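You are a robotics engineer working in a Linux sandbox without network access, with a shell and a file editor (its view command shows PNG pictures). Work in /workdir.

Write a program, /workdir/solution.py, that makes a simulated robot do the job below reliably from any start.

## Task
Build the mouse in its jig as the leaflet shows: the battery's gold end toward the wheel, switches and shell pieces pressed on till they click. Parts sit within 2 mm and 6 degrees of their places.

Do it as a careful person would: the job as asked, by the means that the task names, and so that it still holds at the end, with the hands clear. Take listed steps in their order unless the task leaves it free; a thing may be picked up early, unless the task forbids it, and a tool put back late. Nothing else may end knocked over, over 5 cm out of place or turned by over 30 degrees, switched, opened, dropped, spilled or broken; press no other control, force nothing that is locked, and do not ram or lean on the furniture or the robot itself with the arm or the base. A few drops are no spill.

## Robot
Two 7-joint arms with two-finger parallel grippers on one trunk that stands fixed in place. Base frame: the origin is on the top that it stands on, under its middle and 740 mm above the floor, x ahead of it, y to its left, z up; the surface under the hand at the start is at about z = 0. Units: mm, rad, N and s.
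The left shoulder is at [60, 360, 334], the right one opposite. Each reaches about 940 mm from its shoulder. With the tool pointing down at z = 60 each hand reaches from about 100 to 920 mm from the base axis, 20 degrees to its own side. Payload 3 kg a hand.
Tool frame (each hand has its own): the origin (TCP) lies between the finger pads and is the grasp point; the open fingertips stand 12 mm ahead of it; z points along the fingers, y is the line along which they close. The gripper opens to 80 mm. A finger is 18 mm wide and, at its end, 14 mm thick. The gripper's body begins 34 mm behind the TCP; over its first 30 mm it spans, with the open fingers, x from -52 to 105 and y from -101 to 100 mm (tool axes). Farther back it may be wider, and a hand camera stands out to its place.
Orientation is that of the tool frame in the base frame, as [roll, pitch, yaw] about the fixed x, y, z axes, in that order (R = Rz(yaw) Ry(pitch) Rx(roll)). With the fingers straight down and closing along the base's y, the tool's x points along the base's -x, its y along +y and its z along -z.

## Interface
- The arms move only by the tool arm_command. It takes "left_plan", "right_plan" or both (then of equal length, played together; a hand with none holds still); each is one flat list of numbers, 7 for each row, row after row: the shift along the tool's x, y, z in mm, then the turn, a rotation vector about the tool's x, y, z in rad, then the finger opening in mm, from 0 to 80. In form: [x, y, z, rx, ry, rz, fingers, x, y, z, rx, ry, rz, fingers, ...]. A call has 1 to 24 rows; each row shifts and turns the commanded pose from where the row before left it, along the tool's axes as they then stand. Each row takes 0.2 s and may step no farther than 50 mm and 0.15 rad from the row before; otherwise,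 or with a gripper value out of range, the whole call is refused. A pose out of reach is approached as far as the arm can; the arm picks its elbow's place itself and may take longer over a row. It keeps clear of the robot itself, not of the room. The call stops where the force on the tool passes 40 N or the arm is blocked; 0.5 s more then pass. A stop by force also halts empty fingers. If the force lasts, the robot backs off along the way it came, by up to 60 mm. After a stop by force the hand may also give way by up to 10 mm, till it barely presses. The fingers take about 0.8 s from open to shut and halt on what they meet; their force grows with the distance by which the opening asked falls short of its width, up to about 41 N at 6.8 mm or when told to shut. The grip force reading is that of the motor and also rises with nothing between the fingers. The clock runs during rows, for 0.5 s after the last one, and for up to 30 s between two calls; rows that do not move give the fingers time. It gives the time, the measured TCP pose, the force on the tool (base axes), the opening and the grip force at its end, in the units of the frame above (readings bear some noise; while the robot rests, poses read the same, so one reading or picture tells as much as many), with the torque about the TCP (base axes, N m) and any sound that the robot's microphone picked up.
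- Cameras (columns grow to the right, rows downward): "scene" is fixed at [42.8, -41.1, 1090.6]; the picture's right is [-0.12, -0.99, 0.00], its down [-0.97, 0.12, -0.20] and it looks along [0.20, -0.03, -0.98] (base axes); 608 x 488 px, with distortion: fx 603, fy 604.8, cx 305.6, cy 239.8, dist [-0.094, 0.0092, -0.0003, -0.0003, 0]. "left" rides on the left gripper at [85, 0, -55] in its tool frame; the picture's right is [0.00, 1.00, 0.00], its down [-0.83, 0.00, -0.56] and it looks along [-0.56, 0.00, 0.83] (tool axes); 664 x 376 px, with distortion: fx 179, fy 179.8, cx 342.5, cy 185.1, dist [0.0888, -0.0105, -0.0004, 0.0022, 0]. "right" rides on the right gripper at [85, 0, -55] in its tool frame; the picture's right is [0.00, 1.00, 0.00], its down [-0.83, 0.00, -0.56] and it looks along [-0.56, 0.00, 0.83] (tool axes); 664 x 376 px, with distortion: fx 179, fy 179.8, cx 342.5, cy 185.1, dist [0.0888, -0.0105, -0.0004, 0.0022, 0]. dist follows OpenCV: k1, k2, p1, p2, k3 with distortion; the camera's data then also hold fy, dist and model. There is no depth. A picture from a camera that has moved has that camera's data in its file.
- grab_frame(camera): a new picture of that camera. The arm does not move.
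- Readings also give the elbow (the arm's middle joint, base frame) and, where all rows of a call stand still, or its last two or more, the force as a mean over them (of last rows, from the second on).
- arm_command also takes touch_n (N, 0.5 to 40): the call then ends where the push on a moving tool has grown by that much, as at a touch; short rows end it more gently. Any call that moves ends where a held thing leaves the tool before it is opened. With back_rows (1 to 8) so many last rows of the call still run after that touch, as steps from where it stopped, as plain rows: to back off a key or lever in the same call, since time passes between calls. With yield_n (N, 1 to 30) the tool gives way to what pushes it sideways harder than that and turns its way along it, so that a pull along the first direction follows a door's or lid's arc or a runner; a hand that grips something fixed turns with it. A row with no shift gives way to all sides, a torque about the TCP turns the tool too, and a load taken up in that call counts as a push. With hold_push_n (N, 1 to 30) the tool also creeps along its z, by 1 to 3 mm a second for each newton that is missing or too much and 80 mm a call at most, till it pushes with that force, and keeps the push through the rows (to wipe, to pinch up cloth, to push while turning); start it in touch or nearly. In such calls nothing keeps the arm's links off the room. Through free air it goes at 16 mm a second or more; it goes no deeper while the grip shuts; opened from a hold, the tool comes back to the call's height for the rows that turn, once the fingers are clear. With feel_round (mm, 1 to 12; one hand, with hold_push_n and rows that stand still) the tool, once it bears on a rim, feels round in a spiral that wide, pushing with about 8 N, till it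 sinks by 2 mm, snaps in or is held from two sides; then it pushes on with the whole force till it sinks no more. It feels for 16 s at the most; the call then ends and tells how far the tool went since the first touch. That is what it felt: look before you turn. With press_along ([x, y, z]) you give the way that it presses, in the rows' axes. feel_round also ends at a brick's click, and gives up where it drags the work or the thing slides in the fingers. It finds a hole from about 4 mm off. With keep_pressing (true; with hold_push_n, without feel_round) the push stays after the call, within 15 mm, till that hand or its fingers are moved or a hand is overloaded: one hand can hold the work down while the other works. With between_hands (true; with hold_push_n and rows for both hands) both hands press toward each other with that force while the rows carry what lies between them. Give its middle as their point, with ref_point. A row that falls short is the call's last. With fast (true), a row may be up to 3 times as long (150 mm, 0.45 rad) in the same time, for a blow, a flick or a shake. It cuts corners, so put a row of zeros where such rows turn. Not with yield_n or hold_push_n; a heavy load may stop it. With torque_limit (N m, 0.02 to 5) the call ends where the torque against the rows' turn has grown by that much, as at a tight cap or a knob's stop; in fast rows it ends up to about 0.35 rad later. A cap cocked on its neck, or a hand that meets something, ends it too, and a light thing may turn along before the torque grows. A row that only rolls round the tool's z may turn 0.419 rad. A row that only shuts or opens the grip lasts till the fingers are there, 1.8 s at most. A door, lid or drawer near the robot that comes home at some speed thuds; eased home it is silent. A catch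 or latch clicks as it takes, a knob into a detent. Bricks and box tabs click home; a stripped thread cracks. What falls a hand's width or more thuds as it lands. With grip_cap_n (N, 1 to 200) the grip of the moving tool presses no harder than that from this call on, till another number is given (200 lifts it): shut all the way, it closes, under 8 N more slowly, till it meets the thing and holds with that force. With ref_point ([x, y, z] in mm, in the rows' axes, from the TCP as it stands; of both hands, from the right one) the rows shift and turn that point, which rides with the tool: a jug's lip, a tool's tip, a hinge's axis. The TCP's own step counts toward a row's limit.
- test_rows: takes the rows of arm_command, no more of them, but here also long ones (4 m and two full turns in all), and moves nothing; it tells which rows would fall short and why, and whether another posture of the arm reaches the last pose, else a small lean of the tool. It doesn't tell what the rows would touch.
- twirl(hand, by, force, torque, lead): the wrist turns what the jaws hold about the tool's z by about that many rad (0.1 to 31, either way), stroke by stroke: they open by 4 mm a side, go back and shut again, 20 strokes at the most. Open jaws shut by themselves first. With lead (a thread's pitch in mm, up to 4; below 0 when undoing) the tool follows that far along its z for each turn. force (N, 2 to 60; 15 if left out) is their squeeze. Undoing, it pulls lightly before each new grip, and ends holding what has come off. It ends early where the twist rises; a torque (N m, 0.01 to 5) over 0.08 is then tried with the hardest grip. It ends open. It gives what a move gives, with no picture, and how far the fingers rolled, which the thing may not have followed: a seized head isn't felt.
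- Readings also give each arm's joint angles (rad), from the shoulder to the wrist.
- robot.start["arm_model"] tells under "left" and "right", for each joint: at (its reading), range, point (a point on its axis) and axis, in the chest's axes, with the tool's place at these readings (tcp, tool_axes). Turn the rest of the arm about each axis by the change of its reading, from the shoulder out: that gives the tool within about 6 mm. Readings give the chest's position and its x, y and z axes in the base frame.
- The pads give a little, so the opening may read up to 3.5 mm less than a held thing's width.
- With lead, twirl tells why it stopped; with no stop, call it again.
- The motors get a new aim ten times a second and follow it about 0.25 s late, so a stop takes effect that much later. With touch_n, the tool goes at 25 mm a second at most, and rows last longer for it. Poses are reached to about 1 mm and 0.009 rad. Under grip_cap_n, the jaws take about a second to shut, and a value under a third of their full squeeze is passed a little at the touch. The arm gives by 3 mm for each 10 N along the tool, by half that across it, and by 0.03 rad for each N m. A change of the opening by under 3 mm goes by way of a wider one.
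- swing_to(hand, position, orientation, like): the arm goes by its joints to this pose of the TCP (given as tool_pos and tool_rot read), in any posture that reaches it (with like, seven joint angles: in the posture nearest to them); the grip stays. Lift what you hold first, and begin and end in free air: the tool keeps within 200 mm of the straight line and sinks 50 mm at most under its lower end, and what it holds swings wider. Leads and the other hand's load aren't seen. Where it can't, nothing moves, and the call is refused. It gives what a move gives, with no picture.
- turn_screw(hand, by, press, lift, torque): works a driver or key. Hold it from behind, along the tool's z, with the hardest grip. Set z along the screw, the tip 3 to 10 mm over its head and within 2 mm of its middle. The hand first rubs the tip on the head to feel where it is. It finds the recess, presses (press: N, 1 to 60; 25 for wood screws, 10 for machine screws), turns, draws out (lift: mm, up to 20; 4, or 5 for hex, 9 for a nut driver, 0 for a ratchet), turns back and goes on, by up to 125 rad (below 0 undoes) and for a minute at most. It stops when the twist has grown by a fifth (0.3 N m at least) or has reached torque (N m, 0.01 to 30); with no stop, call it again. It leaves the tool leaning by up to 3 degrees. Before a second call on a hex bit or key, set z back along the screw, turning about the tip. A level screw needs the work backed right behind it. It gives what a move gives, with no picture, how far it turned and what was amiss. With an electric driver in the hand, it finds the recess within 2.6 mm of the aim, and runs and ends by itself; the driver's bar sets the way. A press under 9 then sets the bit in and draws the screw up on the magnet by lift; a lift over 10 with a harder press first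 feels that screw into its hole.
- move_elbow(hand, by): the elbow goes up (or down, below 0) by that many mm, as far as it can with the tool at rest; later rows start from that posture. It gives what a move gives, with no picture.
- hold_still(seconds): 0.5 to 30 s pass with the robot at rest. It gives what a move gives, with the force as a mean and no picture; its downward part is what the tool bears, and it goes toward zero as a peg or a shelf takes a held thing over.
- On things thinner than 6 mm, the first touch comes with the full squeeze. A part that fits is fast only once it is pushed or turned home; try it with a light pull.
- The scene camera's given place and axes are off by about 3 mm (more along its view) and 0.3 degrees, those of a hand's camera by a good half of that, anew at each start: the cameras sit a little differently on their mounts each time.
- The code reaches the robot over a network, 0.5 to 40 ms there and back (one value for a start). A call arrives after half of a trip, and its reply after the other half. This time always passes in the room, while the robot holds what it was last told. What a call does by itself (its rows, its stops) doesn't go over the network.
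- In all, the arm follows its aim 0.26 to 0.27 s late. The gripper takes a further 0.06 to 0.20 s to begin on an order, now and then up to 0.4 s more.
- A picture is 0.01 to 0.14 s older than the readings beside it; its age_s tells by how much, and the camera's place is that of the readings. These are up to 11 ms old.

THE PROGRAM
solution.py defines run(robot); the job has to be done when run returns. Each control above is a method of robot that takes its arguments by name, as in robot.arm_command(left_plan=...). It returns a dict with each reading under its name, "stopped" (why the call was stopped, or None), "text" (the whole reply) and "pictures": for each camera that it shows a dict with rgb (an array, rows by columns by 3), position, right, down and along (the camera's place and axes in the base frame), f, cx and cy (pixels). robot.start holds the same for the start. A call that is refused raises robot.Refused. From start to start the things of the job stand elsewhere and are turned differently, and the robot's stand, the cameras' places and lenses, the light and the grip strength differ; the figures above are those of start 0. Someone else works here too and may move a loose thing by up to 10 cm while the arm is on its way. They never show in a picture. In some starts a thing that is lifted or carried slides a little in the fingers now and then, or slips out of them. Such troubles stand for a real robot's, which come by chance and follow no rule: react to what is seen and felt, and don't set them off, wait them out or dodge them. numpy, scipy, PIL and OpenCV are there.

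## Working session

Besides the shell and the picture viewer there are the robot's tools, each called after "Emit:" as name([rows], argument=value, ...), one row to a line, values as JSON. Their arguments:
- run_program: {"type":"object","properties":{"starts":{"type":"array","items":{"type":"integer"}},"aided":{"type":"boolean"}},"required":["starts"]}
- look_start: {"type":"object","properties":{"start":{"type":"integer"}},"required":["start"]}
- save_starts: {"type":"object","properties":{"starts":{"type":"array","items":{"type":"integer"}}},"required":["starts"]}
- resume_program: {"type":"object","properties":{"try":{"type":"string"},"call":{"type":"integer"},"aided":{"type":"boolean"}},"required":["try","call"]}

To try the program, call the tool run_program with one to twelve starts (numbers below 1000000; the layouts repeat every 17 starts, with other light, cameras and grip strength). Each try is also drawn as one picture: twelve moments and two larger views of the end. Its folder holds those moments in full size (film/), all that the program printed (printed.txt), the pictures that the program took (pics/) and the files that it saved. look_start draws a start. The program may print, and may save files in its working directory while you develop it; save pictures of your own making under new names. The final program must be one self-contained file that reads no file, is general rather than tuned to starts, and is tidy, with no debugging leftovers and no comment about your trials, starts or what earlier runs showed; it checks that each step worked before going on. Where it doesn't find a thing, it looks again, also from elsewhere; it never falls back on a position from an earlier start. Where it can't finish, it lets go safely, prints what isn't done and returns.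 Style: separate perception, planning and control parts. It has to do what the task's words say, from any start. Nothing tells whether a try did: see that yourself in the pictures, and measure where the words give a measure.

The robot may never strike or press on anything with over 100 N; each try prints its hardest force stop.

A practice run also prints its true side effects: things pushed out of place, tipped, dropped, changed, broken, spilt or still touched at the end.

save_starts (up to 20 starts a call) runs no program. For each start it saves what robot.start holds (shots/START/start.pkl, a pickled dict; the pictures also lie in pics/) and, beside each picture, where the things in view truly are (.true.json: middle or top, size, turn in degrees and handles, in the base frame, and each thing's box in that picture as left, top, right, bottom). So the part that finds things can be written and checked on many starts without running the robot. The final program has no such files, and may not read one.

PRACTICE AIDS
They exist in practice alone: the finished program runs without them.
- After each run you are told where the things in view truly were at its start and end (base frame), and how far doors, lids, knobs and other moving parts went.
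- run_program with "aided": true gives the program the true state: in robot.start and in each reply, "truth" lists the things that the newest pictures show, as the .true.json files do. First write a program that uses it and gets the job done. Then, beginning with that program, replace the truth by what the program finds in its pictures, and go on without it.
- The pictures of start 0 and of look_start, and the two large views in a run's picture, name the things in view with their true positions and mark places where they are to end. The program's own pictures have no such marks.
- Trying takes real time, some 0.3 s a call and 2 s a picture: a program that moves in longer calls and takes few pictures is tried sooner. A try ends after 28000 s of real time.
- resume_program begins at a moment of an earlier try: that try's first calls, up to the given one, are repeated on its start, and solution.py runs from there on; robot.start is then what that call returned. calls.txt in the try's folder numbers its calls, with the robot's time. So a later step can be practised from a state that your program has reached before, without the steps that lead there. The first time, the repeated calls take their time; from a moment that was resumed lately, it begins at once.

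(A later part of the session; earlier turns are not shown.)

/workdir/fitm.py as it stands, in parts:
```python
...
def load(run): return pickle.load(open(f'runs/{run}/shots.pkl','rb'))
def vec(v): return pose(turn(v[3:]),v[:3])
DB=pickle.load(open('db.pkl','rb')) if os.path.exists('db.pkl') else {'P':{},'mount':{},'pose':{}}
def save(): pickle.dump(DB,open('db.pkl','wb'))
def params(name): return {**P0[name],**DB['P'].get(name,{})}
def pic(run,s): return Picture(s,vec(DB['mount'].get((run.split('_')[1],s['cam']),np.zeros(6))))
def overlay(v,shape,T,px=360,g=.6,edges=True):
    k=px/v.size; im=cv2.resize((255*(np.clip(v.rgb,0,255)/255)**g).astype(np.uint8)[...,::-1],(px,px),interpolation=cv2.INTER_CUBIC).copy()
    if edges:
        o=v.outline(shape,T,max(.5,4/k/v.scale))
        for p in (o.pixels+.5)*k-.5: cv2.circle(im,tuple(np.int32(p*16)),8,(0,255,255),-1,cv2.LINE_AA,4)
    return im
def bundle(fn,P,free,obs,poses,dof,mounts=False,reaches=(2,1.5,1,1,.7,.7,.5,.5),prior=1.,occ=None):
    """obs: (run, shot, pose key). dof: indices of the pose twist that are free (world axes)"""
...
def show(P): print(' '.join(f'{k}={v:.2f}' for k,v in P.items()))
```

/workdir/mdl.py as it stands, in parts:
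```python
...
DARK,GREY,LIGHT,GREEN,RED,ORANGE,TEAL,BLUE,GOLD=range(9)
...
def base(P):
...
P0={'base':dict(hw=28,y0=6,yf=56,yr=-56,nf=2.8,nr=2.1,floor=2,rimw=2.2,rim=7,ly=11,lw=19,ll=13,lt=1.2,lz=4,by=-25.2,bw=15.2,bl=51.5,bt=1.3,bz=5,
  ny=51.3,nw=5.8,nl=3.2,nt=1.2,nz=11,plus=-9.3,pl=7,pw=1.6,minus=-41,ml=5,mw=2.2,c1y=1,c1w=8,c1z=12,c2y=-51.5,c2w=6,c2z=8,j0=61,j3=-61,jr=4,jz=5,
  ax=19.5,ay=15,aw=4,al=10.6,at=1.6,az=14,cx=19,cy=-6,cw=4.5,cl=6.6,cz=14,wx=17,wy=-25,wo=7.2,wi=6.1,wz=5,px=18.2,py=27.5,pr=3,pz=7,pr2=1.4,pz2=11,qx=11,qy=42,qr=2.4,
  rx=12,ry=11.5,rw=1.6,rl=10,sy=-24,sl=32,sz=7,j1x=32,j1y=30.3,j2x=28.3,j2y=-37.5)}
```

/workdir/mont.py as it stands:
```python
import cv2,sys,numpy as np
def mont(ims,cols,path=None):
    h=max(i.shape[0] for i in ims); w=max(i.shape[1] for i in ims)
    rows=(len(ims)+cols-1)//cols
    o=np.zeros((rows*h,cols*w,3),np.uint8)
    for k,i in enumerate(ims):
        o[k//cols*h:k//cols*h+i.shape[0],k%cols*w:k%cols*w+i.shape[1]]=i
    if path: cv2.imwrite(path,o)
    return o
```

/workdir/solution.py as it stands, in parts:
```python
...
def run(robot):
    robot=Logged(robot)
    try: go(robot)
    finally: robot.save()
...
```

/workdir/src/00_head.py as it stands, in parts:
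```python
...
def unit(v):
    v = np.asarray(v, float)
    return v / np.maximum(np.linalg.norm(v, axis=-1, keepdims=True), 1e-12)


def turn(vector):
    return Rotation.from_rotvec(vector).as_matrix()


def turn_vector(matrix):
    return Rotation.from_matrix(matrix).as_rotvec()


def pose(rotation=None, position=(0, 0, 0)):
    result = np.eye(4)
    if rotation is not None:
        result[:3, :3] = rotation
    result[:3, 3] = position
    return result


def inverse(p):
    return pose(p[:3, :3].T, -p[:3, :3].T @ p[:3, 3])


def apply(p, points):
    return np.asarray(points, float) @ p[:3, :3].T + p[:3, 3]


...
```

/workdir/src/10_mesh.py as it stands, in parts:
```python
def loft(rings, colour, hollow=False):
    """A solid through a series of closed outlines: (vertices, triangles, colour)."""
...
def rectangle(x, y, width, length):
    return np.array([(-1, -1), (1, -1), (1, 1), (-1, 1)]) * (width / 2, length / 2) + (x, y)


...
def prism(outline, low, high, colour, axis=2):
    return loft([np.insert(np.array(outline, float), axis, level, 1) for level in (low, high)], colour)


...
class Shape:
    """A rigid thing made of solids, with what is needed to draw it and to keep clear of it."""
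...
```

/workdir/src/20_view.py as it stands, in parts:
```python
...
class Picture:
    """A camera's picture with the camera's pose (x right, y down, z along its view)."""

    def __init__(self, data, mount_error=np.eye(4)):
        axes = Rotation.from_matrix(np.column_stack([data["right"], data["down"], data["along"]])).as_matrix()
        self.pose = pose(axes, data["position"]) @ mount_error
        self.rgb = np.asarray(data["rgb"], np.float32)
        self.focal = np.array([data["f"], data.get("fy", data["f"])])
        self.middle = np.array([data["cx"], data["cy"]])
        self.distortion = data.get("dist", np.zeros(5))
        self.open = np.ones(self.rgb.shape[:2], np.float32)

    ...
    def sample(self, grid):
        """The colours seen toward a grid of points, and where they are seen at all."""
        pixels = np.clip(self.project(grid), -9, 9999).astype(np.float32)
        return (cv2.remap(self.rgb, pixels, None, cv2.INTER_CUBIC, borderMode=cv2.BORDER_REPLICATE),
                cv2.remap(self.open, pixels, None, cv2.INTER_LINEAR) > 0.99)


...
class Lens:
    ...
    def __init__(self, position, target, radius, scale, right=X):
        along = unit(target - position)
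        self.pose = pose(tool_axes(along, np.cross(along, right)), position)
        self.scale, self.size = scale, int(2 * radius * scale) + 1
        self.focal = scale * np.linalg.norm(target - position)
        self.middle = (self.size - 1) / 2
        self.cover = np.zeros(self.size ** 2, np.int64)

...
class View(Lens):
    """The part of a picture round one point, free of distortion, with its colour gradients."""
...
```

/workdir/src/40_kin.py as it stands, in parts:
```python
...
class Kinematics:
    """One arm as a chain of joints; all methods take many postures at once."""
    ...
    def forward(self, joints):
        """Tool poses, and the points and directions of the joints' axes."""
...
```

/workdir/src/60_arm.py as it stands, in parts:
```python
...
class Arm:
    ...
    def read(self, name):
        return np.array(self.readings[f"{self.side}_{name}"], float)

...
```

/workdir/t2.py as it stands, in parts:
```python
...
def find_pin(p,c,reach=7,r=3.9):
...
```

Emit:
run_program(starts=[10,13,0], aided=true)

```text
start 10: the program crashed; ended at 6 s after 5 calls; force stops 0; side effects: none; picture: runs/007_start10/film.png
truly, at the start (base frame, mm): sensor lens middle [305.0, 186.0, 20.0], turned -19.0 degrees; mouse circuit board middle [363.0, 220.0, 21.0], turned -105.0 degrees; steel weight middle [255.0, -208.0, 19.0], turned -88.0 degrees; steel weight middle [125.0, 1.0, 7.0], turned -61.0 degrees; scroll wheel middle [255.0, 50.0, 26.0], turned -90.0 degrees; mouse battery middle [404.0, -127.0, 19.0], turned 101.0 degrees; red microswitch middle [146.0, 183.0, 17.0], turned -112.0 degrees; red microswitch middle [398.0, 87.0, 17.0], turned -4.0 degrees; nose strip middle [305.0, -324.0, 16.0], turned -23.0 degrees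; orange speed key middle [346.0, -62.0, 16.0], turned -131.0 degrees; left mouse button middle [264.0, 263.0, 20.0], turned -131.0 degrees; right mouse button middle [359.0, -200.0, 20.0], turned 59.0 degrees; teal palm cover middle [410.0, -25.0, 28.0], turned -146.0 degrees; mouse leaflet middle [577.0, -55.0, 133.0], turned -89.0 degrees; brown work board middle [300.0, -35.0, 15.0], turned -90.0 degrees; grey mouse base middle [250.0, -35.0, 19.0], turned -90.0 degrees
truly, at the end (base frame, mm): sensor lens middle [305.0, 186.0, 20.0], turned -19.0 degrees; mouse circuit board middle [363.0, 220.0, 21.0], turned -105.0 degrees; steel weight middle [255.0, -208.0, 19.0], turned -88.0 degrees; steel weight middle [125.0, 1.0, 7.0], turned -61.0 degrees; scroll wheel middle [255.0, 50.0, 26.0], turned -90.0 degrees; mouse battery middle [404.0, -127.0, 19.0], turned 101.0 degrees; red microswitch middle [146.0, 183.0, 17.0], turned -112.0 degrees; red microswitch middle [398.0, 87.0, 17.0], turned -4.0 degrees; nose strip middle [305.0, -324.0, 16.0], turned -23.0 degrees; orange speed key middle [346.0, -62.0, 16.0], turned -131.0 degrees; left mouse button middle [264.0, 263.0, 20.0], turned -131.0 degrees; right mouse button middle [359.0, -200.0, 20.0], turned 59.0 degrees; teal palm cover middle [410.0, -25.0, 28.0], turned -146.0 degrees
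Traceback (most recent call last):
  File "solution.py", line 5, in run
    try: go(robot)
         ~~^^^^^^^
  File "solution.py", line 9, in go
    b=np.array([t for t in robot.grab_frame(camera='scene')['truth'] if 'base' in t['name']][0]['centre'])
               ~~~~~~~~~~~~~~~~~~~~~~~~~~~~~~~~~~~~~~~~~~~~~~~~~~~~~~~~~~~~~~~~~~~~~~~~~~~~~^^^
IndexError: list index out of range

start 13: the program crashed; ended at 6 s after 5 calls; force stops 0; side effects: none; picture: runs/007_start13/film.png
truly, at the start (base frame, mm): sensor lens middle [320.0, -256.0, 20.0], turned 101.0 degrees; mouse circuit board middle [113.0, 16.0, 9.0], turned -58.0 degrees; steel weight middle [395.0, -130.0, 19.0], turned 52.0 degrees; scroll wheel middle [255.0, 50.0, 26.0], turned -90.0 degrees; mouse battery middle [225.0, 78.0, 19.0], turned 167.0 degrees; nose strip middle [364.0, -106.0, 16.0], turned -88.0 degrees; left mouse button middle [346.0, 220.0, 20.0], turned 121.0 degrees; right mouse button middle [118.0, -130.0, 21.0], turned -74.0 degrees; teal palm cover middle [363.0, -52.0, 28.0], turned 93.0 degrees; mouse leaflet middle [585.0, -22.0, 133.0], turned -90.0 degrees
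truly, at the end (base frame, mm): sensor lens middle [320.0, -256.0, 20.0], turned 101.0 degrees; mouse circuit board middle [113.0, 16.0, 9.0], turned -58.0 degrees; steel weight middle [395.0, -130.0, 19.0], turned 52.0 degrees; steel weight middle [226.0, -340.0, 19.0], turned 158.0 degrees; scroll wheel middle [255.0, 50.0, 26.0], turned -90.0 degrees; mouse battery middle [225.0, 78.0, 19.0], turned 167.0 degrees; nose strip middle [364.0, -106.0, 16.0], turned -88.0 degrees; orange speed key middle [204.0, -190.0, 16.0], turned -128.0 degrees; left mouse button middle [346.0, 220.0, 20.0], turned 121.0 degrees; right mouse button middle [118.0, -130.0, 21.0], turned -74.0 degrees; teal palm cover middle [363.0, -52.0, 28.0], turned 93.0 degrees
Traceback (most recent call last):
  File "solution.py", line 5, in run
    try: go(robot)
         ~~^^^^^^^
  File "solution.py", line 9, in go
    b=np.array([t for t in robot.grab_frame(camera='scene')['truth'] if 'base' in t['name']][0]['centre'])
               ~~~~~~~~~~~~~~~~~~~~~~~~~~~~~~~~~~~~~~~~~~~~~~~~~~~~~~~~~~~~~~~~~~~~~~~~~~~~~^^^
IndexError: list index out of range

start 0: the program crashed; ended at 7 s after 5 calls; force stops 0; side effects: none; picture: runs/007_start0/film.png
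truly, at the start (base frame, mm): sensor lens middle [142.0, 33.0, 20.0], turned 146.0 degrees; mouse circuit board middle [415.0, -176.0, 21.0], turned -88.0 degrees; steel weight middle [311.0, 14.0, 19.0], turned -19.0 degrees; steel weight middle [361.0, -124.0, 19.0], turned 52.0 degrees; scroll wheel middle [255.0, 0.0, 26.0], turned -90.0 degrees; mouse battery middle [387.0, -58.0, 19.0], turned 100.0 degrees; red microswitch middle [264.0, 168.0, 17.0], turned 39.0 degrees; red microswitch middle [300.0, -158.0, 17.0], turned -9.0 degrees; nose strip middle [265.0, -382.0, 16.0], turned 124.0 degrees; orange speed key middle [318.0, -325.0, 16.0], turned -18.0 degrees; left mouse button middle [341.0, 38.0, 23.0], turned 69.0 degrees; right mouse button middle [119.0, -235.0, 8.0], turned 24.0 degrees; teal palm cover middle [110.0, 141.0, 21.0], turned 94.0 degrees; mouse leaflet middle [574.0, -50.0, 133.0], turned -90.0 degrees; brown work board middle [300.0, -85.0, 15.0], turned -90.0 degrees; grey mouse base middle [250.0, -85.0, 19.0], turned -90.0 degrees
truly, at the end (base frame, mm): sensor lens middle [142.0, 33.0, 20.0], turned 146.0 degrees; mouse circuit board middle [415.0, -176.0, 21.0], turned -88.0 degrees; steel weight middle [311.0, 14.0, 19.0], turned -19.0 degrees; steel weight middle [361.0, -124.0, 19.0], turned 52.0 degrees; scroll wheel middle [255.0, 0.0, 26.0], turned -90.0 degrees; mouse battery middle [387.0, -58.0, 19.0], turned 100.0 degrees; red microswitch middle [264.0, 168.0, 17.0], turned 39.0 degrees; red microswitch middle [300.0, -158.0, 17.0], turned -9.0 degrees; nose strip middle [265.0, -382.0, 16.0], turned 124.0 degrees; orange speed key middle [318.0, -325.0, 16.0], turned -18.0 degrees; left mouse button middle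 [341.0, 38.0, 23.0], turned 69.0 degrees; right mouse button middle [119.0, -235.0, 8.0], turned 24.0 degrees; teal palm cover middle [110.0, 141.0, 21.0], turned 94.0 degrees
Traceback (most recent call last):
  File "solution.py", line 5, in run
    try: go(robot)
         ~~^^^^^^^
  File "solution.py", line 9, in go
    b=np.array([t for t in robot.grab_frame(camera='scene')['truth'] if 'base' in t['name']][0]['centre'])
               ~~~~~~~~~~~~~~~~~~~~~~~~~~~~~~~~~~~~~~~~~~~~~~~~~~~~~~~~~~~~~~~~~~~~~~~~~~~~~^^^
IndexError: list index out of range
```

```bash
cd /workdir; sed -i "s/    b=np.array.*/    b=np.array([t for t in robot.start['truth'] if 'wheel' in t['name']][0]['centre'])-(5,85,7)/" solution.py
```

```text
(no output)
```

Emit:
run_program(starts=[10,13], aided=true)

```text
start 10: the program ran to its end; ended at 179 s after 131 calls; force stops 0; side effects: none; picture: runs/008_start10/film.png
truly, at the start (base frame, mm): sensor lens middle [305.0, 186.0, 20.0], turned -19.0 degrees; mouse circuit board middle [363.0, 220.0, 21.0], turned -105.0 degrees; steel weight middle [255.0, -208.0, 19.0], turned -88.0 degrees; steel weight middle [125.0, 1.0, 7.0], turned -61.0 degrees; scroll wheel middle [255.0, 50.0, 26.0], turned -90.0 degrees; mouse battery middle [404.0, -127.0, 19.0], turned 101.0 degrees; red microswitch middle [146.0, 183.0, 17.0], turned -112.0 degrees; red microswitch middle [398.0, 87.0, 17.0], turned -4.0 degrees; nose strip middle [305.0, -324.0, 16.0], turned -23.0 degrees; orange speed key middle [346.0, -62.0, 16.0], turned -131.0 degrees; left mouse button middle [264.0, 263.0, 20.0], turned -131.0 degrees; right mouse button middle [359.0, -200.0, 20.0], turned 59.0 degrees; teal palm cover middle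 [410.0, -25.0, 28.0], turned -146.0 degrees; mouse leaflet middle [577.0, -55.0, 133.0], turned -89.0 degrees; brown work board middle [300.0, -35.0, 15.0], turned -90.0 degrees; grey mouse base middle [250.0, -35.0, 19.0], turned -90.0 degrees
truly, at the end (base frame, mm): sensor lens middle [305.0, 186.0, 20.0], turned -19.0 degrees; mouse circuit board middle [363.0, 220.0, 21.0], turned -105.0 degrees; steel weight middle [255.0, -208.0, 19.0], turned -88.0 degrees; steel weight middle [125.0, 1.0, 7.0], turned -61.0 degrees; scroll wheel middle [255.0, 50.0, 26.0], turned -90.0 degrees; mouse battery middle [404.0, -127.0, 19.0], turned 101.0 degrees; red microswitch middle [146.0, 183.0, 17.0], turned -112.0 degrees; red microswitch middle [398.0, 87.0, 17.0], turned -4.0 degrees; nose strip middle [305.0, -324.0, 16.0], turned -23.0 degrees; orange speed key middle [346.0, -62.0, 16.0], turned -131.0 degrees; left mouse button middle [264.0, 263.0, 20.0], turned -131.0 degrees; right mouse button middle [359.0, -200.0, 20.0], turned 59.0 degrees; teal palm cover middle [410.0, -25.0, 28.0], turned -146.0 degrees
unreachable [242.691 -35.     97.718]
the right arm stopped on its way: out of reach
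the right arm may not swing: it found no way there; nothing moved

start 13: the program ran to its end; ended at 180 s after 131 calls; force stops 0; side effects: none; picture: runs/008_start13/film.png
truly, at the start (base frame, mm): sensor lens middle [320.0, -256.0, 20.0], turned 101.0 degrees; mouse circuit board middle [113.0, 16.0, 9.0], turned -58.0 degrees; steel weight middle [395.0, -130.0, 19.0], turned 52.0 degrees; scroll wheel middle [255.0, 50.0, 26.0], turned -90.0 degrees; mouse battery middle [225.0, 78.0, 19.0], turned 167.0 degrees; nose strip middle [364.0, -106.0, 16.0], turned -88.0 degrees; left mouse button middle [346.0, 220.0, 20.0], turned 121.0 degrees; right mouse button middle [118.0, -130.0, 21.0], turned -74.0 degrees; teal palm cover middle [363.0, -52.0, 28.0], turned 93.0 degrees; mouse leaflet middle [585.0, -22.0, 133.0], turned -90.0 degrees
truly, at the end (base frame, mm): sensor lens middle [320.0, -256.0, 20.0], turned 101.0 degrees; mouse circuit board middle [113.0, 16.0, 9.0], turned -58.0 degrees; steel weight middle [395.0, -130.0, 19.0], turned 52.0 degrees; steel weight middle [226.0, -340.0, 19.0], turned 158.0 degrees; scroll wheel middle [255.0, 50.0, 26.0], turned -90.0 degrees; mouse battery middle [225.0, 78.0, 19.0], turned 167.0 degrees; red microswitch middle [133.0, -55.0, 5.0], turned 41.0 degrees; red microswitch middle [96.0, 181.0, 5.0], turned -143.0 degrees; nose strip middle [364.0, -106.0, 16.0], turned -88.0 degrees; orange speed key middle [204.0, -190.0, 16.0], turned -128.0 degrees; left mouse button middle [346.0, 220.0, 20.0], turned 121.0 degrees; right mouse button middle [118.0, -130.0, 21.0], turned -74.0 degrees; teal palm cover middle [363.0, -52.0, 28.0], turned 93.0 degrees
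unreachable [242.691 -35.     97.718]
the right arm stopped on its way: out of reach
the right arm may not swing: it found no way there; nothing moved
```

```bash
cd /workdir; cat > t3.py <<'E'
from t2 import *
MR=turn(-Z*np.pi/2); T=pose(MR,(250,-35,12))
pins=np.array([(0,60.85,5),(0,-60.85,5),(31.6,31.05,5),(-31.6,31.05,5),(28.05,-36.35,5),(-28.05,-36.35,5)])
for st in('start10','start13'):
  start=pickle.load(open(f'runs/008_{st}/start.pkl','rb'))
  for cam in('left','right'):
    kin=Kinematics(start['arm_model'][cam],np.array(start['chest position']))
    O=[]
    for s in load('005_'+st)+load('008_'+st):
        if 'base' in s['tag'] and s['cam']==cam:
            p=Picture(s); _,pt,ax=kin.forward(np.array(s['read'][cam+'_joint angles']))
            tw=np.c_[np.cross(ax[0],p.pose[:3,3]-pt[0]),ax[0]]
            f=[(i,find_pin(p,c)) for i,c in enumerate(apply(T,pins))]; f=[(i,m) for i,m in f if m is not None]
            O.append((p.pose,tw,[i for i,m in f],unit(apply(inverse(p.pose),[m for i,m in f]))))
    def res(x):
        M=vec(x[:6]); P=apply(T@vec(x[6:12]),pins); r=[]
        for C,tw,i,d in O:
            t=x[12:19]@tw; C=pose(turn(t[3:])@C[:3,:3],C[:3,3]+t[:3])
            r.append(100*(unit(apply(inverse(C@M),P[i]))-unit(d*(1,1,1+x[19]))).ravel())
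        return np.r_[np.concatenate(r),x*W]
    for name,wb,wj,wf in(('base',.01,1e5,1e5),('joint',1e4,1,1e5),('both',.01,10,1e5),('both+f',.01,10,1)):
        W=np.r_[[.01]*3,[1]*3,[wb]*3,[wb*100]*3,[wj]*7,wf]
        f=least_squares(res,np.zeros(20),loss='soft_l1',f_scale=.15,x_scale='jac'); x=f.x*np.r_[1,1,1,[1e3]*3,1,1,1,[1e3]*11]
        print(st,cam,len(O),name,'med',np.median(abs(f.fun)).round(3),(abs(f.fun)>.4).sum(),x[:6].round(1),x[6:12].round(1),x[12:].round(1))
E
python3 t3.py
```

```text
start10 left 26 base med 0.043 4 [ 0.5  0.2  1.7  0.2  3.2 -0.2] [ 0.5 -0.5  0.7  1.1 -0.6  1.2] [-0.  0. -0.  0. -0. -0. -0.  0.]
start10 left 26 joint med 0.052 5 [ -0.6  -0.    2.1  -0.1  10.2 -10.6] [ 0. -0.  0.  0.  0.  0.] [ -1.4   0.7  -0.2   0.1  -0.5  -0.5 -14.3   0. ]
start10 left 26 both med 0.04 4 [ 0.1  0.3  1.6  0.2  5.8 -4. ] [ 0.3  0.1  0.7  1.4 -0.2  2.6] [-0.6  0.7 -0.8 -0.7 -0.5  0.2 -4.1  0. ]
start10 left 26 both+f med 0.042 4 [ 0.1  0.3  1.2  0.   5.8 -4.1] [ 0.3  0.2  0.7  1.5 -0.2  2.8] [-0.7  0.7 -0.8 -0.7 -0.5  0.1 -4.2  4.1]
start10 right 26 base med 0.053 14 [-0.   0.3 -0.7  1.4  1.2  3.5] [-1.   1.2  2.   0.5  0.7  1.5] [ 0. -0.  0. -0.  0. -0.  0.  0.]
start10 right 26 joint med 0.096 40 [ -9.8   0.6   0.6  -0.6  64.9 -91.9] [-0.  0.  0. -0. -0.  0.] [ -2.7   2.7   3.7   1.3   0.3  -0.7 116.9   0. ]
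start10 right 26 both med 0.053 12 [ 0.2  0.1 -0.6  1.4 -0.1  4.9] [-1.2  1.6  2.   0.6  1.1  0.6] [-0.7 -0.3 -0.  -0.3  0.7 -0.3 -2.3 -0. ]
start10 right 26 both+f med 0.053 12 [ 0.2  0.1 -0.6  1.4 -0.   4.8] [-1.2  1.6  2.   0.6  1.1  0.6] [-0.7 -0.3 -0.  -0.3  0.7 -0.3 -2.2 -0.3]
start13 left 26 base med 0.046 4 [ 0.6  1.2  6.5 -0.5  4.1 -3.9] [0.6 0.1 0.5 0.5 1.4 1.8] [-0.  0.  0.  0.  0. -0.  0.  0.]
start13 left 26 joint med 0.057 5 [  4.3   1.1   7.   -0.6 -22.5  35.1] [0. 0. 0. 0. 0. 0.] [-2.  -0.6  1.4  1.6  0.3 -0.5 45.1  0. ]
start13 left 26 both med 0.044 4 [ 1.5  1.1  6.7 -0.4 -2.3  5.7] [ 0.8 -0.4  0.4  0.5  1.1  0.7] [ 0.6 -0.2  0.5  0.2  0.3 -0.2 11.3  0. ]
start13 left 26 both+f med 0.042 4 [ 1.7  1.1  5.9 -0.6 -3.3  7. ] [ 0.9 -0.6  0.4  0.4  1.2  0.2] [ 1.2 -0.2  0.4  0.2  0.3 -0.2 13.   7.3]
start13 right 26 base med 0.056 8 [-0.2  2.8  0.   0.7  0.3  1.2] [-1.2 -0.   1.7  0.3  0.5  0.4] [-0.  0. -0.  0. -0. -0. -0.  0.]
start13 right 26 joint med 0.083 29 [  8.4   3.1   1.3   0.5 -57.6  84.8] [-0.  0.  0. -0. -0. -0.] [  -5.4    2.2    2.9    0.9   -0.4   -1.  -103.     0. ]
start13 right 26 both med 0.055 8 [ 0.1  2.8  0.1  0.9 -1.2  3.9] [-1.1  0.4  1.7  0.6  0.7 -0.8] [-0.5  0.  -0.6 -0.1 -0.5 -0.2 -2.4  0. ]
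start13 right 26 both+f med 0.058 8 [ 0.1  2.8 -0.5  0.7 -1.6  4.6] [-1.1  0.5  1.6  0.8  0.7 -0.9] [-0.7  0.  -0.5 -0.1 -0.5 -0.2 -3.3  5.5]
```

```bash
cd /workdir; cat > src/22_calib.py <<'E'
def small_motion(six):
    return pose(turn(six[3:]), six[:3])


def flat_grid(centre, half_width, half_length, scale):
    xs, ys = (np.arange(-int(half * scale), int(half * scale) + 1) / scale for half in (half_width, half_length))
    return np.dstack([*np.meshgrid(xs, ys), np.zeros((len(ys), len(xs)))]) + centre


def find_pin(picture, guess, reach=8, scale=5):
    """The middle of the pale top of a jig pin near `guess`, or None."""
    grid = flat_grid(guess, reach + PIN_RADIUS + 2, reach + PIN_RADIUS + 2, scale)
    rgb, seen = picture.sample(grid)
    rim = np.linalg.norm(flat_grid(0, PIN_RADIUS + 1.6, PIN_RADIUS + 1.6, scale), axis=2) - PIN_RADIUS
    kernel = -rim * np.exp(-(rim / 0.6) ** 2)
    kernel /= np.where(kernel > 0, kernel[kernel > 0].sum(), -kernel[kernel < 0].sum())
    paleness = cv2.GaussianBlur(rgb @ np.float32([-0.6, 0.3, 1.3]), (0, 0), 1.2)
    response = cv2.matchTemplate(paleness, kernel.astype(np.float32), cv2.TM_CCORR)
    column, row = np.add(cv2.minMaxLoc(response[1:-1, 1:-1])[3], 1)
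    size = len(kernel)
    if response[row, column] < 12 or not seen[row:row + size, column:column + size].all():
        return None
    lines = response[row, column - 1:column + 2], response[row - 1:row + 2, column]
    nudge = [np.clip((c - a) / (2 * (2 * b - a - c) + 1e-9), -0.5, 0.5) / scale for a, b, c in lines]
    return grid[row + size // 2, column + size // 2] + (*nudge, 0)


def calibrate(pictures, jig):
    """From one hand's pictures of the jig: the camera's mounting error, the jig's pose as that arm has it,
    and how many sightings of pins agree with both."""
    state, sightings = np.zeros(12), []
    stiffness = np.repeat([0.02, 10, 0.01, 0.03, 60, 60, 1], [3, 3, 2, 1, 1, 1, 1])

    def misses(values):
        mount, pins = small_motion(values[:6]), apply(jig @ small_motion(values[6:]), PINS)
        return np.concatenate([100 * (unit(apply(inverse(camera @ mount), pins[[i]])) - ray)
                               for camera, i, ray in sightings])

    for reach in (9, 3):
        sightings = []
        for data in pictures:
            picture = Picture(data, small_motion(state[:6]))
            for i, guess in enumerate(apply(jig @ small_motion(state[6:]), PINS)):
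                pin = find_pin(picture, guess, reach)
                if pin is not None:
                    sightings.append((Picture(data).pose, i, unit(apply(inverse(picture.pose), pin))))
        if len(sightings) < 8:
            return np.eye(4), jig, 0
        for scale in (1.5, 0.15):
            state = least_squares(lambda values: np.r_[misses(values).ravel(), values * stiffness], state,
                                  loss="cauchy", f_scale=scale, x_scale="jac").x
    agreeing = int((np.linalg.norm(misses(state), axis=1) < 0.35).sum())
    return small_motion(state[:6]), jig @ small_motion(state[6:]), agreeing
E
cat > src/15_parts.py <<'E'
PIN_RADIUS = 3.9
PINS = np.array([(0, 60.85, 5), (0, -60.85, 5), (31.6, 31.05, 5), (-31.6, 31.05, 5),
                 (28.05, -36.35, 5), (-28.05, -36.35, 5)])
E
python3 - <<'E'
import re
p='src/20_view.py'; s=open(p).read()
s=s.replace("def __init__(self, data, mount_error=np.eye(4)):","def __init__(self, data, mount_error=np.eye(4), arm_error=np.eye(4)):").replace('self.pose = pose(axes, data["position"]) @ mount_error','self.pose = arm_error @ pose(axes, data["position"]) @ mount_error')
open(p,'w').write(s)
p='fitm.py'; s=open(p).read()
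s=s.replace("def pic(run,s): return Picture(s,vec(DB['mount'].get((run.split('_')[1],s['cam']),np.zeros(6))))","def pic(run,s): return Picture(s,*DB['cal'][run.split('_')[1],s['cam']])\ndef tool(run,s,h): return DB['cal'][run.split('_')[1],h][1]@pose(Rotation.from_euler('xyz',s['read'][h+'_tool_rot']).as_matrix(),s['read'][h+'_tool_pos'])\nMR=turn(-Z*np.pi/2)")
open(p,'w').write(s)
E
cat >> mdl.py <<'E'
def fingers(P,w):
    S=[]
    for s in(-1,1):
        o=np.array([(w/2+P['y0'],P['z0']),(w/2+P['y1'],P['z0']),(w/2+P['y1'],P['z1']),(w/2+P['y0'],P['z1'])])*(s,1)
        S.append(prism(o,-P['x'],P['x'],DARK,0))
        S.append(loft([np.insert(rectangle(0,s*(w/2+(a+b)/2),2*x,b-a),2,z,1) for a,b,x,z in((P['y1'],P['y2'],P['x'],P['z1']),(P['y1'],P['y2'],P['x'],P['z0']),(P['y3'],P['y4'],P['x2'],P['z2']),(P['y3'],P['y4'],P['x2'],-36))],LIGHT))
    return Shape(S)
P0['fingers']=dict(y0=0,y1=8.5,y2=14,z0=-6,z1=12,x=8.8,y3=16,y4=26,x2=10.4,z2=-22)
E
cat > t1.py <<'E'
from fitm import *
DB['cal']={}
J={'start0':pose(MR,(250,-85,12)),'start10':pose(MR,(250,-35,12)),'start13':pose(MR,(250,-35,12))}
runs={'start0':['004_start0'],'start10':['005_start10','008_start10'],'start13':['005_start13','008_start13']}
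for st in J:
    for cam in('left','right'):
        S=[s for r in runs[st] for s in load(r) if 'base' in s['tag'] and s['cam']==cam]
        if S:
            m,j,n=calibrate(S,J[st]); DB['cal'][st,cam]=(m,J[st]@inverse(j)); print(st,cam,n,len(S)*6,m[:3,3],j[:3,3])
P=dict(P0['base']); P['nz']=13.8;P['pz']=8.4;P['pz2']=12
obs=[(r,s,'b') for st in('start10','start13') for r in runs[st] for s in load(r) if 'base' in s['tag']][::2]
poses={'b':J['start10']}
P=bundle(lambda P,k:base(P),P,list(P),obs,poses,[0,5],False,(1,.8,.8,.6,.6,.5,.5))
show(P); print(poses['b'])
DB['P']['base']=P
F=params('fingers')
ims=[]
for r in('008_start10','008_start13'):
  for cam in('left','right'):
    S=[s for s in load(r) if s['tag']=='own' and s['cam']==cam][:3]
    obs=[(r,s,s['read'][cam+'_grip_width']) for s in S]; poses={k:tool(r,s,cam) for r,s,k in obs}
    Q=bundle(fingers,F,list(F),obs,poses,[1],False,(1.5,1,1,.8,.6,.6)); show(Q); print([(k,(inverse(tool(r,s,cam))@poses[k])[1,3].round(2)) for r,s,k in obs])
    r,s,k=obs[1]; ims.append(overlay(View(pic(r,s),apply(poses[k],(0,0,-5)),40),fingers(F,k),tool(r,s,cam),450))
mont(ims,4,'v/a.png'); save()
E
python3 t1.py
```

```text
start0 right 80 96 [-1.201 -0.366  0.48 ] [248.564 -84.664  11.827]
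start10 left 130 156 [0.503 0.163 1.654] [249.457 -35.458  12.696]
start10 right 124 156 [-0.12   0.181 -0.717] [251.21  -33.96   13.929]
start13 left 129 156 [0.622 1.177 6.525] [250.107 -35.606  12.48 ]
start13 right 129 156 [-0.174  2.788  0.018] [249.994 -33.768  13.713]
rms 0.176 W 19762
hw=28.07 y0=1.01 yf=56.26 yr=-56.18 nf=3.16 nr=1.91 floor=1.78 rimw=2.04 rim=7.24 ly=10.95 lw=19.64 ll=13.32 lt=0.85 lz=3.88 by=-24.60 bw=15.85 bl=51.83 bt=0.97 bz=6.38 ny=51.37 nw=5.69 nl=2.69 nt=1.03 nz=13.66 plus=-9.33 pl=6.87 pw=1.52 minus=-41.43 ml=4.83 mw=1.65 c1y=1.37 c1w=8.14 c1z=10.79 c2y=-50.77 c2w=6.07 c2z=9.22 j0=60.92 j3=-60.64 jr=3.74 jz=5.05 ax=19.48 ay=14.68 aw=4.83 al=10.81 at=1.34 az=13.29 cx=18.99 cy=-6.16 cw=4.87 cl=6.85 cz=13.36 wx=16.77 wy=-24.54 wo=7.17 wi=6.04 wz=4.99 px=17.99 py=27.69 pr=2.85 pz=8.40 pr2=1.39 pz2=12.09 qx=10.99 qy=42.11 qr=2.29 rx=12.00 ry=12.15 rw=1.39 rl=9.85 sy=-23.76 sl=32.10 sz=7.41 j1x=31.57 j1y=31.14 j2x=28.02 j2y=-36.11
[[ -0.      1.     -0.    249.836]
 [ -1.     -0.     -0.    -35.   ]
 [ -0.      0.      1.     12.   ]
 [  0.      0.      0.      1.   ]]
rms 0.165 W 225
y0=0.20 y1=8.32 y2=14.31 z0=-5.18 z1=12.09 x=9.28 y3=16.80 y4=25.46 x2=10.35 z2=-21.94
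[(0.0, np.float64(-0.54)), (20.3, np.float64(-0.51)), (50.1, np.float64(-0.39))]Traceback (most recent call last):
  File "/workdir/t1.py", line 22, in <module>
    Q=bundle(fingers,F,list(F),obs,poses,[1],False,(1.5,1,1,.8,.6,.6)); show(Q); print([(k,(inverse(tool(r,s,cam))@poses[k])[1,3].round(2)) for r,s,k in obs])
  File "/workdir/fitm.py", line 51, in bundle
    print('rms',round(float(np.sqrt(E/W)),3),'W',round(float(W)))
                                    ~^~
ZeroDivisionError: division by zero
```

View /workdir/v/a.png

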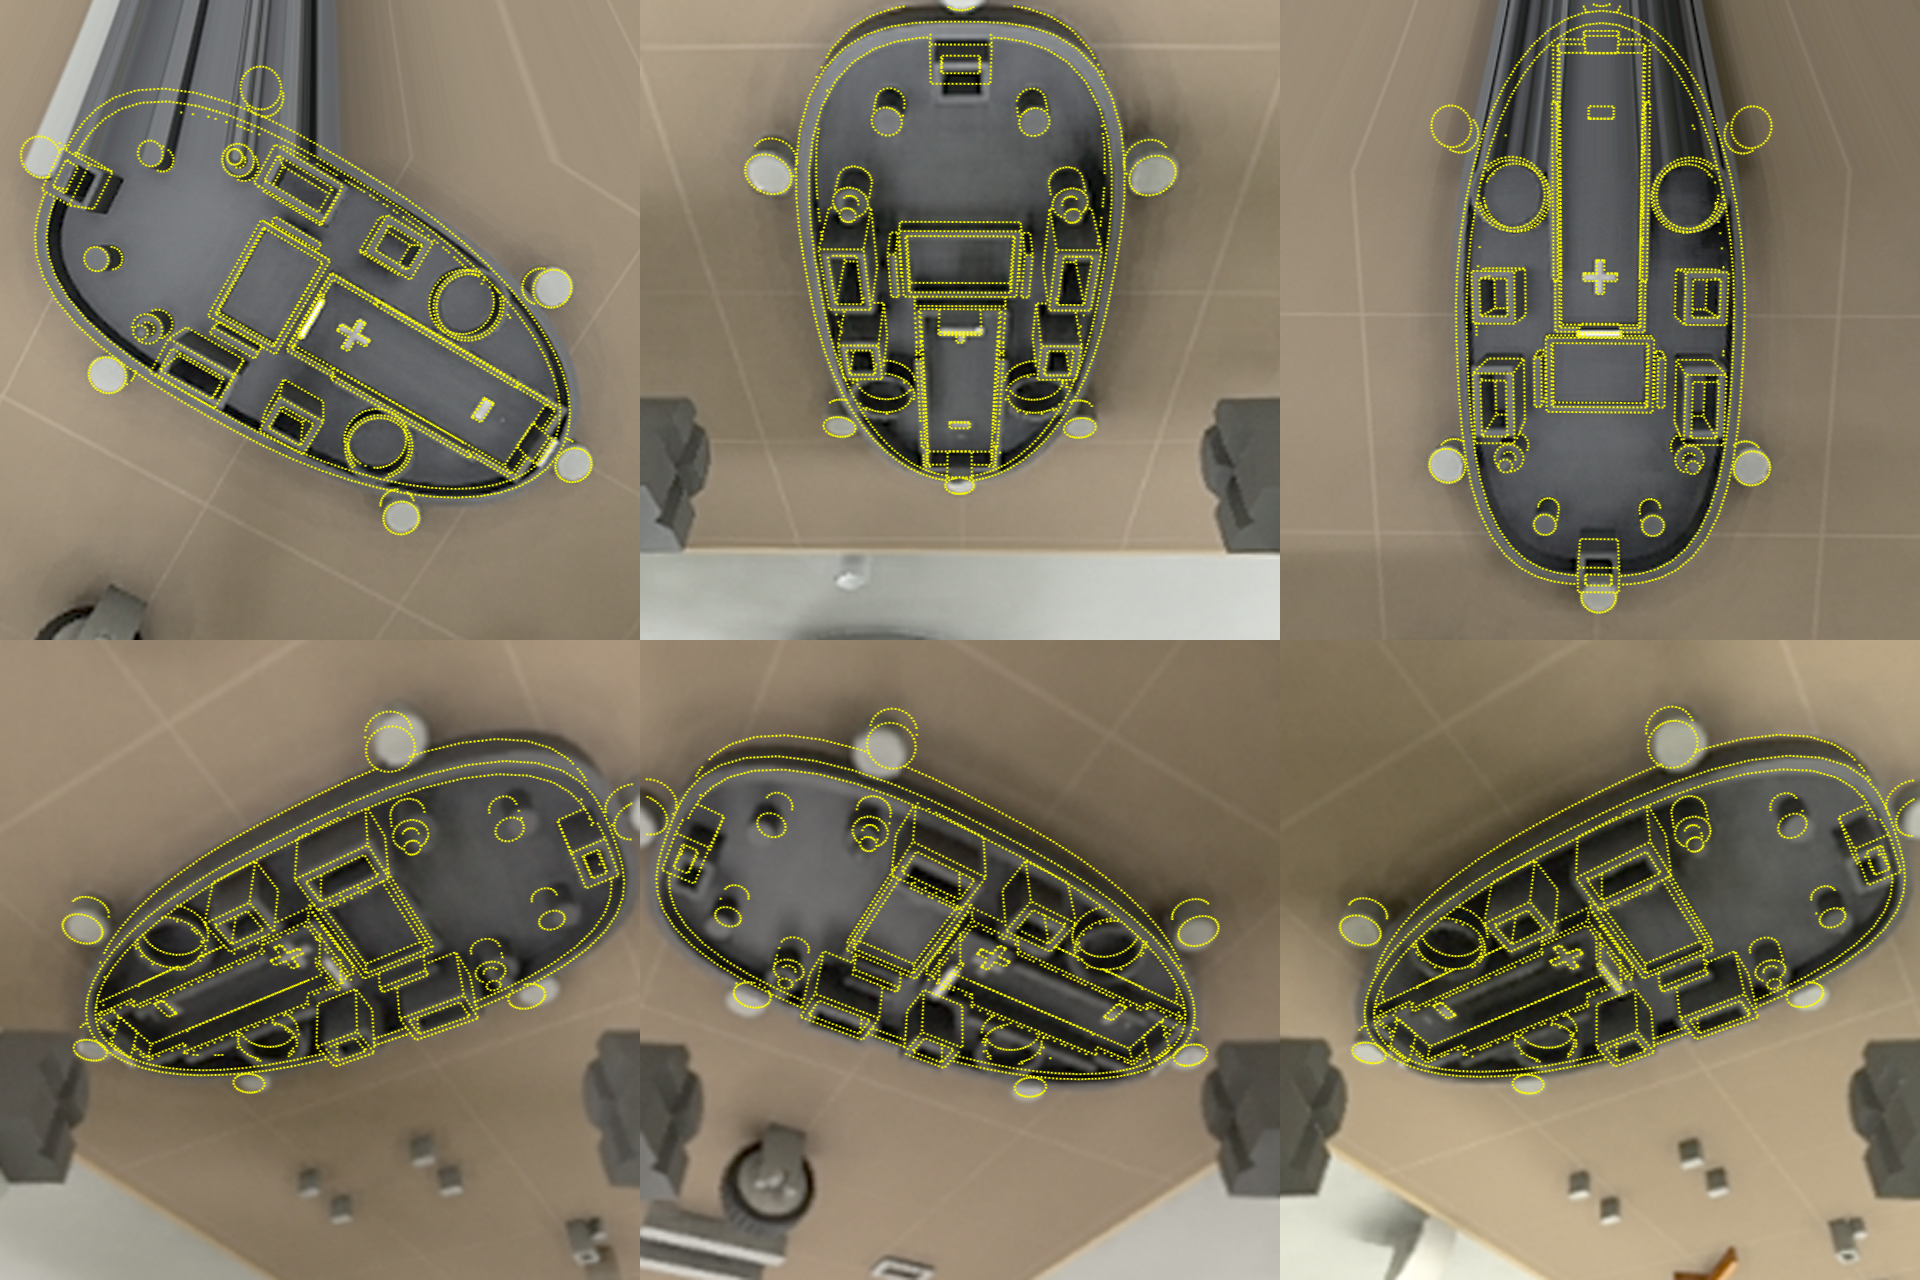

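```bash
cd /workdir; python3 - <<'E'
s=open('t1.py').read()
s=s[:s.index("F=params('fingers')")]+'''
save()
F=params('fingers')
for r in('008_start10','008_start13'):
  for cam in('left','right'):
    S=[s for s in load(r) if s['cam']==cam]
    rel=np.array([(inverse(tool(r,s,cam))@pic(r,s).pose)[:3,3] for s in S]); print(r,cam,rel.mean(0),rel.std(0))
    obs=[(r,s,i) for i,s in enumerate(S)]; poses={k:tool(r,s,cam) for r,s,k in obs}
    Q=bundle(lambda P,k:fingers(P,S[k]['read'][cam+'_grip_width']),F,list(F),obs,poses,[0,1,2],False,(1.5,1,1,.8,.6,.6),prior=3); show(Q)
    print(np.array([(inverse(tool(r,s,cam))@poses[k])[:3,3] for r,s,k in obs]).T.round(1))
'''
open('t1.py','w').write(s)
E
python3 t1.py | tail -n +12
```

```text
008_start10 left [ 84.252   0.274 -53.501] [0.631 0.594 0.248]
rms 0.123 W 2220
y0=0.14 y1=8.41 y2=13.27 z0=-5.40 z1=11.93 x=9.68 y3=16.52 y4=24.76 x2=10.26 z2=-22.44
[[ 1.4  1.5 -1.2  1.9  1.5  1.1  1.2  1.1  1.1  0.   0.1 -0.2 -0.3 -0.1  0.3  1.4  1.5  1.2]
 [-0.4 -0.6 -0.6 -0.4 -0.4 -0.4 -0.6 -0.4 -0.8 -0.4 -0.9 -0.7  0.8  0.7  0.8  0.7  0.2  0.1]
 [-0.  -0.5  1.1 -0.5 -0.3 -0.2  0.1 -0.3  0.   0.1  0.4 -0.1  0.3 -0.2  0.2 -0.3  0.3 -0.5]]
008_start10 right [ 84.914   0.085 -56.707] [1.019 1.029 0.687]
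rms 0.123 W 1561
y0=0.55 y1=8.76 y2=13.73 z0=-5.85 z1=11.59 x=9.66 y3=16.84 y4=25.29 x2=10.23 z2=-22.85
[[-0.6 -0.4 -1.7 -0.5 -0.9 -0.9 -0.7 -1.5 -0.1  1.5  1.7  0.9  0.5  1.2]
 [ 1.  -0.2  0.8  0.9  1.4  0.1 -1.3 -1.  -1.4 -0.8 -1.  -0.8  1.4  1.5]
 [-0.4 -0.5  0.1 -1.1  0.3 -1.1 -0.5  0.3 -1.  -0.2  0.2 -0.8 -0.4  0.1]]
008_start13 left [ 80.441   0.334 -50.058] [0.396 0.543 0.234]
rms 0.131 W 2076
y0=0.17 y1=8.46 y2=13.39 z0=-5.36 z1=11.75 x=9.54 y3=16.60 y4=24.88 x2=10.22 z2=-22.49
[[ 0.7  0.6 -2.3  1.   0.8  0.5  0.3  0.6  0.4 -0.1  0.1 -0.4  0.6  0.6  0.9  1.2  0.8  1.3]
 [-0.7 -0.5 -0.8 -0.7 -0.7 -0.6 -0.7 -0.6 -0.3  0.   0.1  0.4  0.9  0.7  0.8 -0.4 -0.1 -0.5]
 [ 0.3  0.1  1.6  0.   0.5  0.6  0.2 -0.2  0.4  0.2  0.8  0.1  0.1  0.1  0.1  0.2  0.5 -0.1]]
008_start13 right [ 82.866   0.061 -57.129] [0.728 0.9   0.401]
rms 0.116 W 1801
y0=0.37 y1=8.69 y2=13.56 z0=-5.63 z1=11.86 x=9.76 y3=16.86 y4=25.22 x2=10.29 z2=-22.79
[[-0.3 -0.2 -0.9  0.1 -0.3 -0.1 -1.1 -1.8 -1.1 -0.4  0.  -0.9  0.7  1.1]
 [ 1.   1.2  0.7  1.   1.5  0.4 -0.3 -0.1  0.1 -1.2 -1.2 -1.1  0.5  0.5]
 [-0.3 -0.  -0.1 -0.4  0.3 -0.6 -0.6  0.5 -0.6 -0.6 -0.3 -0.  -0.6  0.5]]
```

```bash
cd /workdir; cat > t4.py <<'E'
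from fitm import *
for runs in(['005_start10','008_start10'],['005_start13','008_start13'],['004_start0']):
  for cam in('left','right'):
    S=[s for r in runs for s in load(r) if s['cam']==cam]
    if len(S)<9: continue
    T=np.array([pose(Rotation.from_euler('xyz',s['read'][cam+'_tool_rot']).as_matrix(),s['read'][cam+'_tool_pos']) for s in S]); C=np.array([Picture(s).pose for s in S])
    A=np.concatenate([np.c_[t[:3,:3],np.eye(3)] for t in T]); b=(C[:,:3,3]-T[:,:3,3]).ravel()
    x=np.linalg.lstsq(A,b,rcond=None)[0]
    rel=T[:,:3,:3].transpose(0,2,1)@C[:,:3,:3]; rv=turn_vector(rel@rel[0].T)
    print(runs[0],cam,len(S),x,(A@x-b).reshape(-1,3).std(0),rv.std(0)*1000)
E
python3 t4.py
```

```text
005_start10 left 71 [ 85.025  -0.034 -54.853  -0.67   -0.632  -0.032] [0.164 0.17  0.167] [1.072 1.141 0.654]
005_start10 right 61 [ 85.027   0.028 -54.918   1.121   0.798   1.194] [0.166 0.163 0.267] [1.301 1.248 0.693]
005_start13 left 59 [ 85.046   0.015 -55.145   0.118  -0.715  -0.301] [0.163 0.153 0.174] [0.756 0.636 0.611]
005_start13 right 64 [ 85.246  -0.023 -54.713  -0.018   1.096   1.03 ] [0.161 0.168 0.162] [0.698 0.69  0.629]
004_start0 right 57 [ 85.06   -0.039 -51.529  -1.172   0.413   4.407] [0.135 0.175 0.149] [1.382 1.375 0.672]
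```

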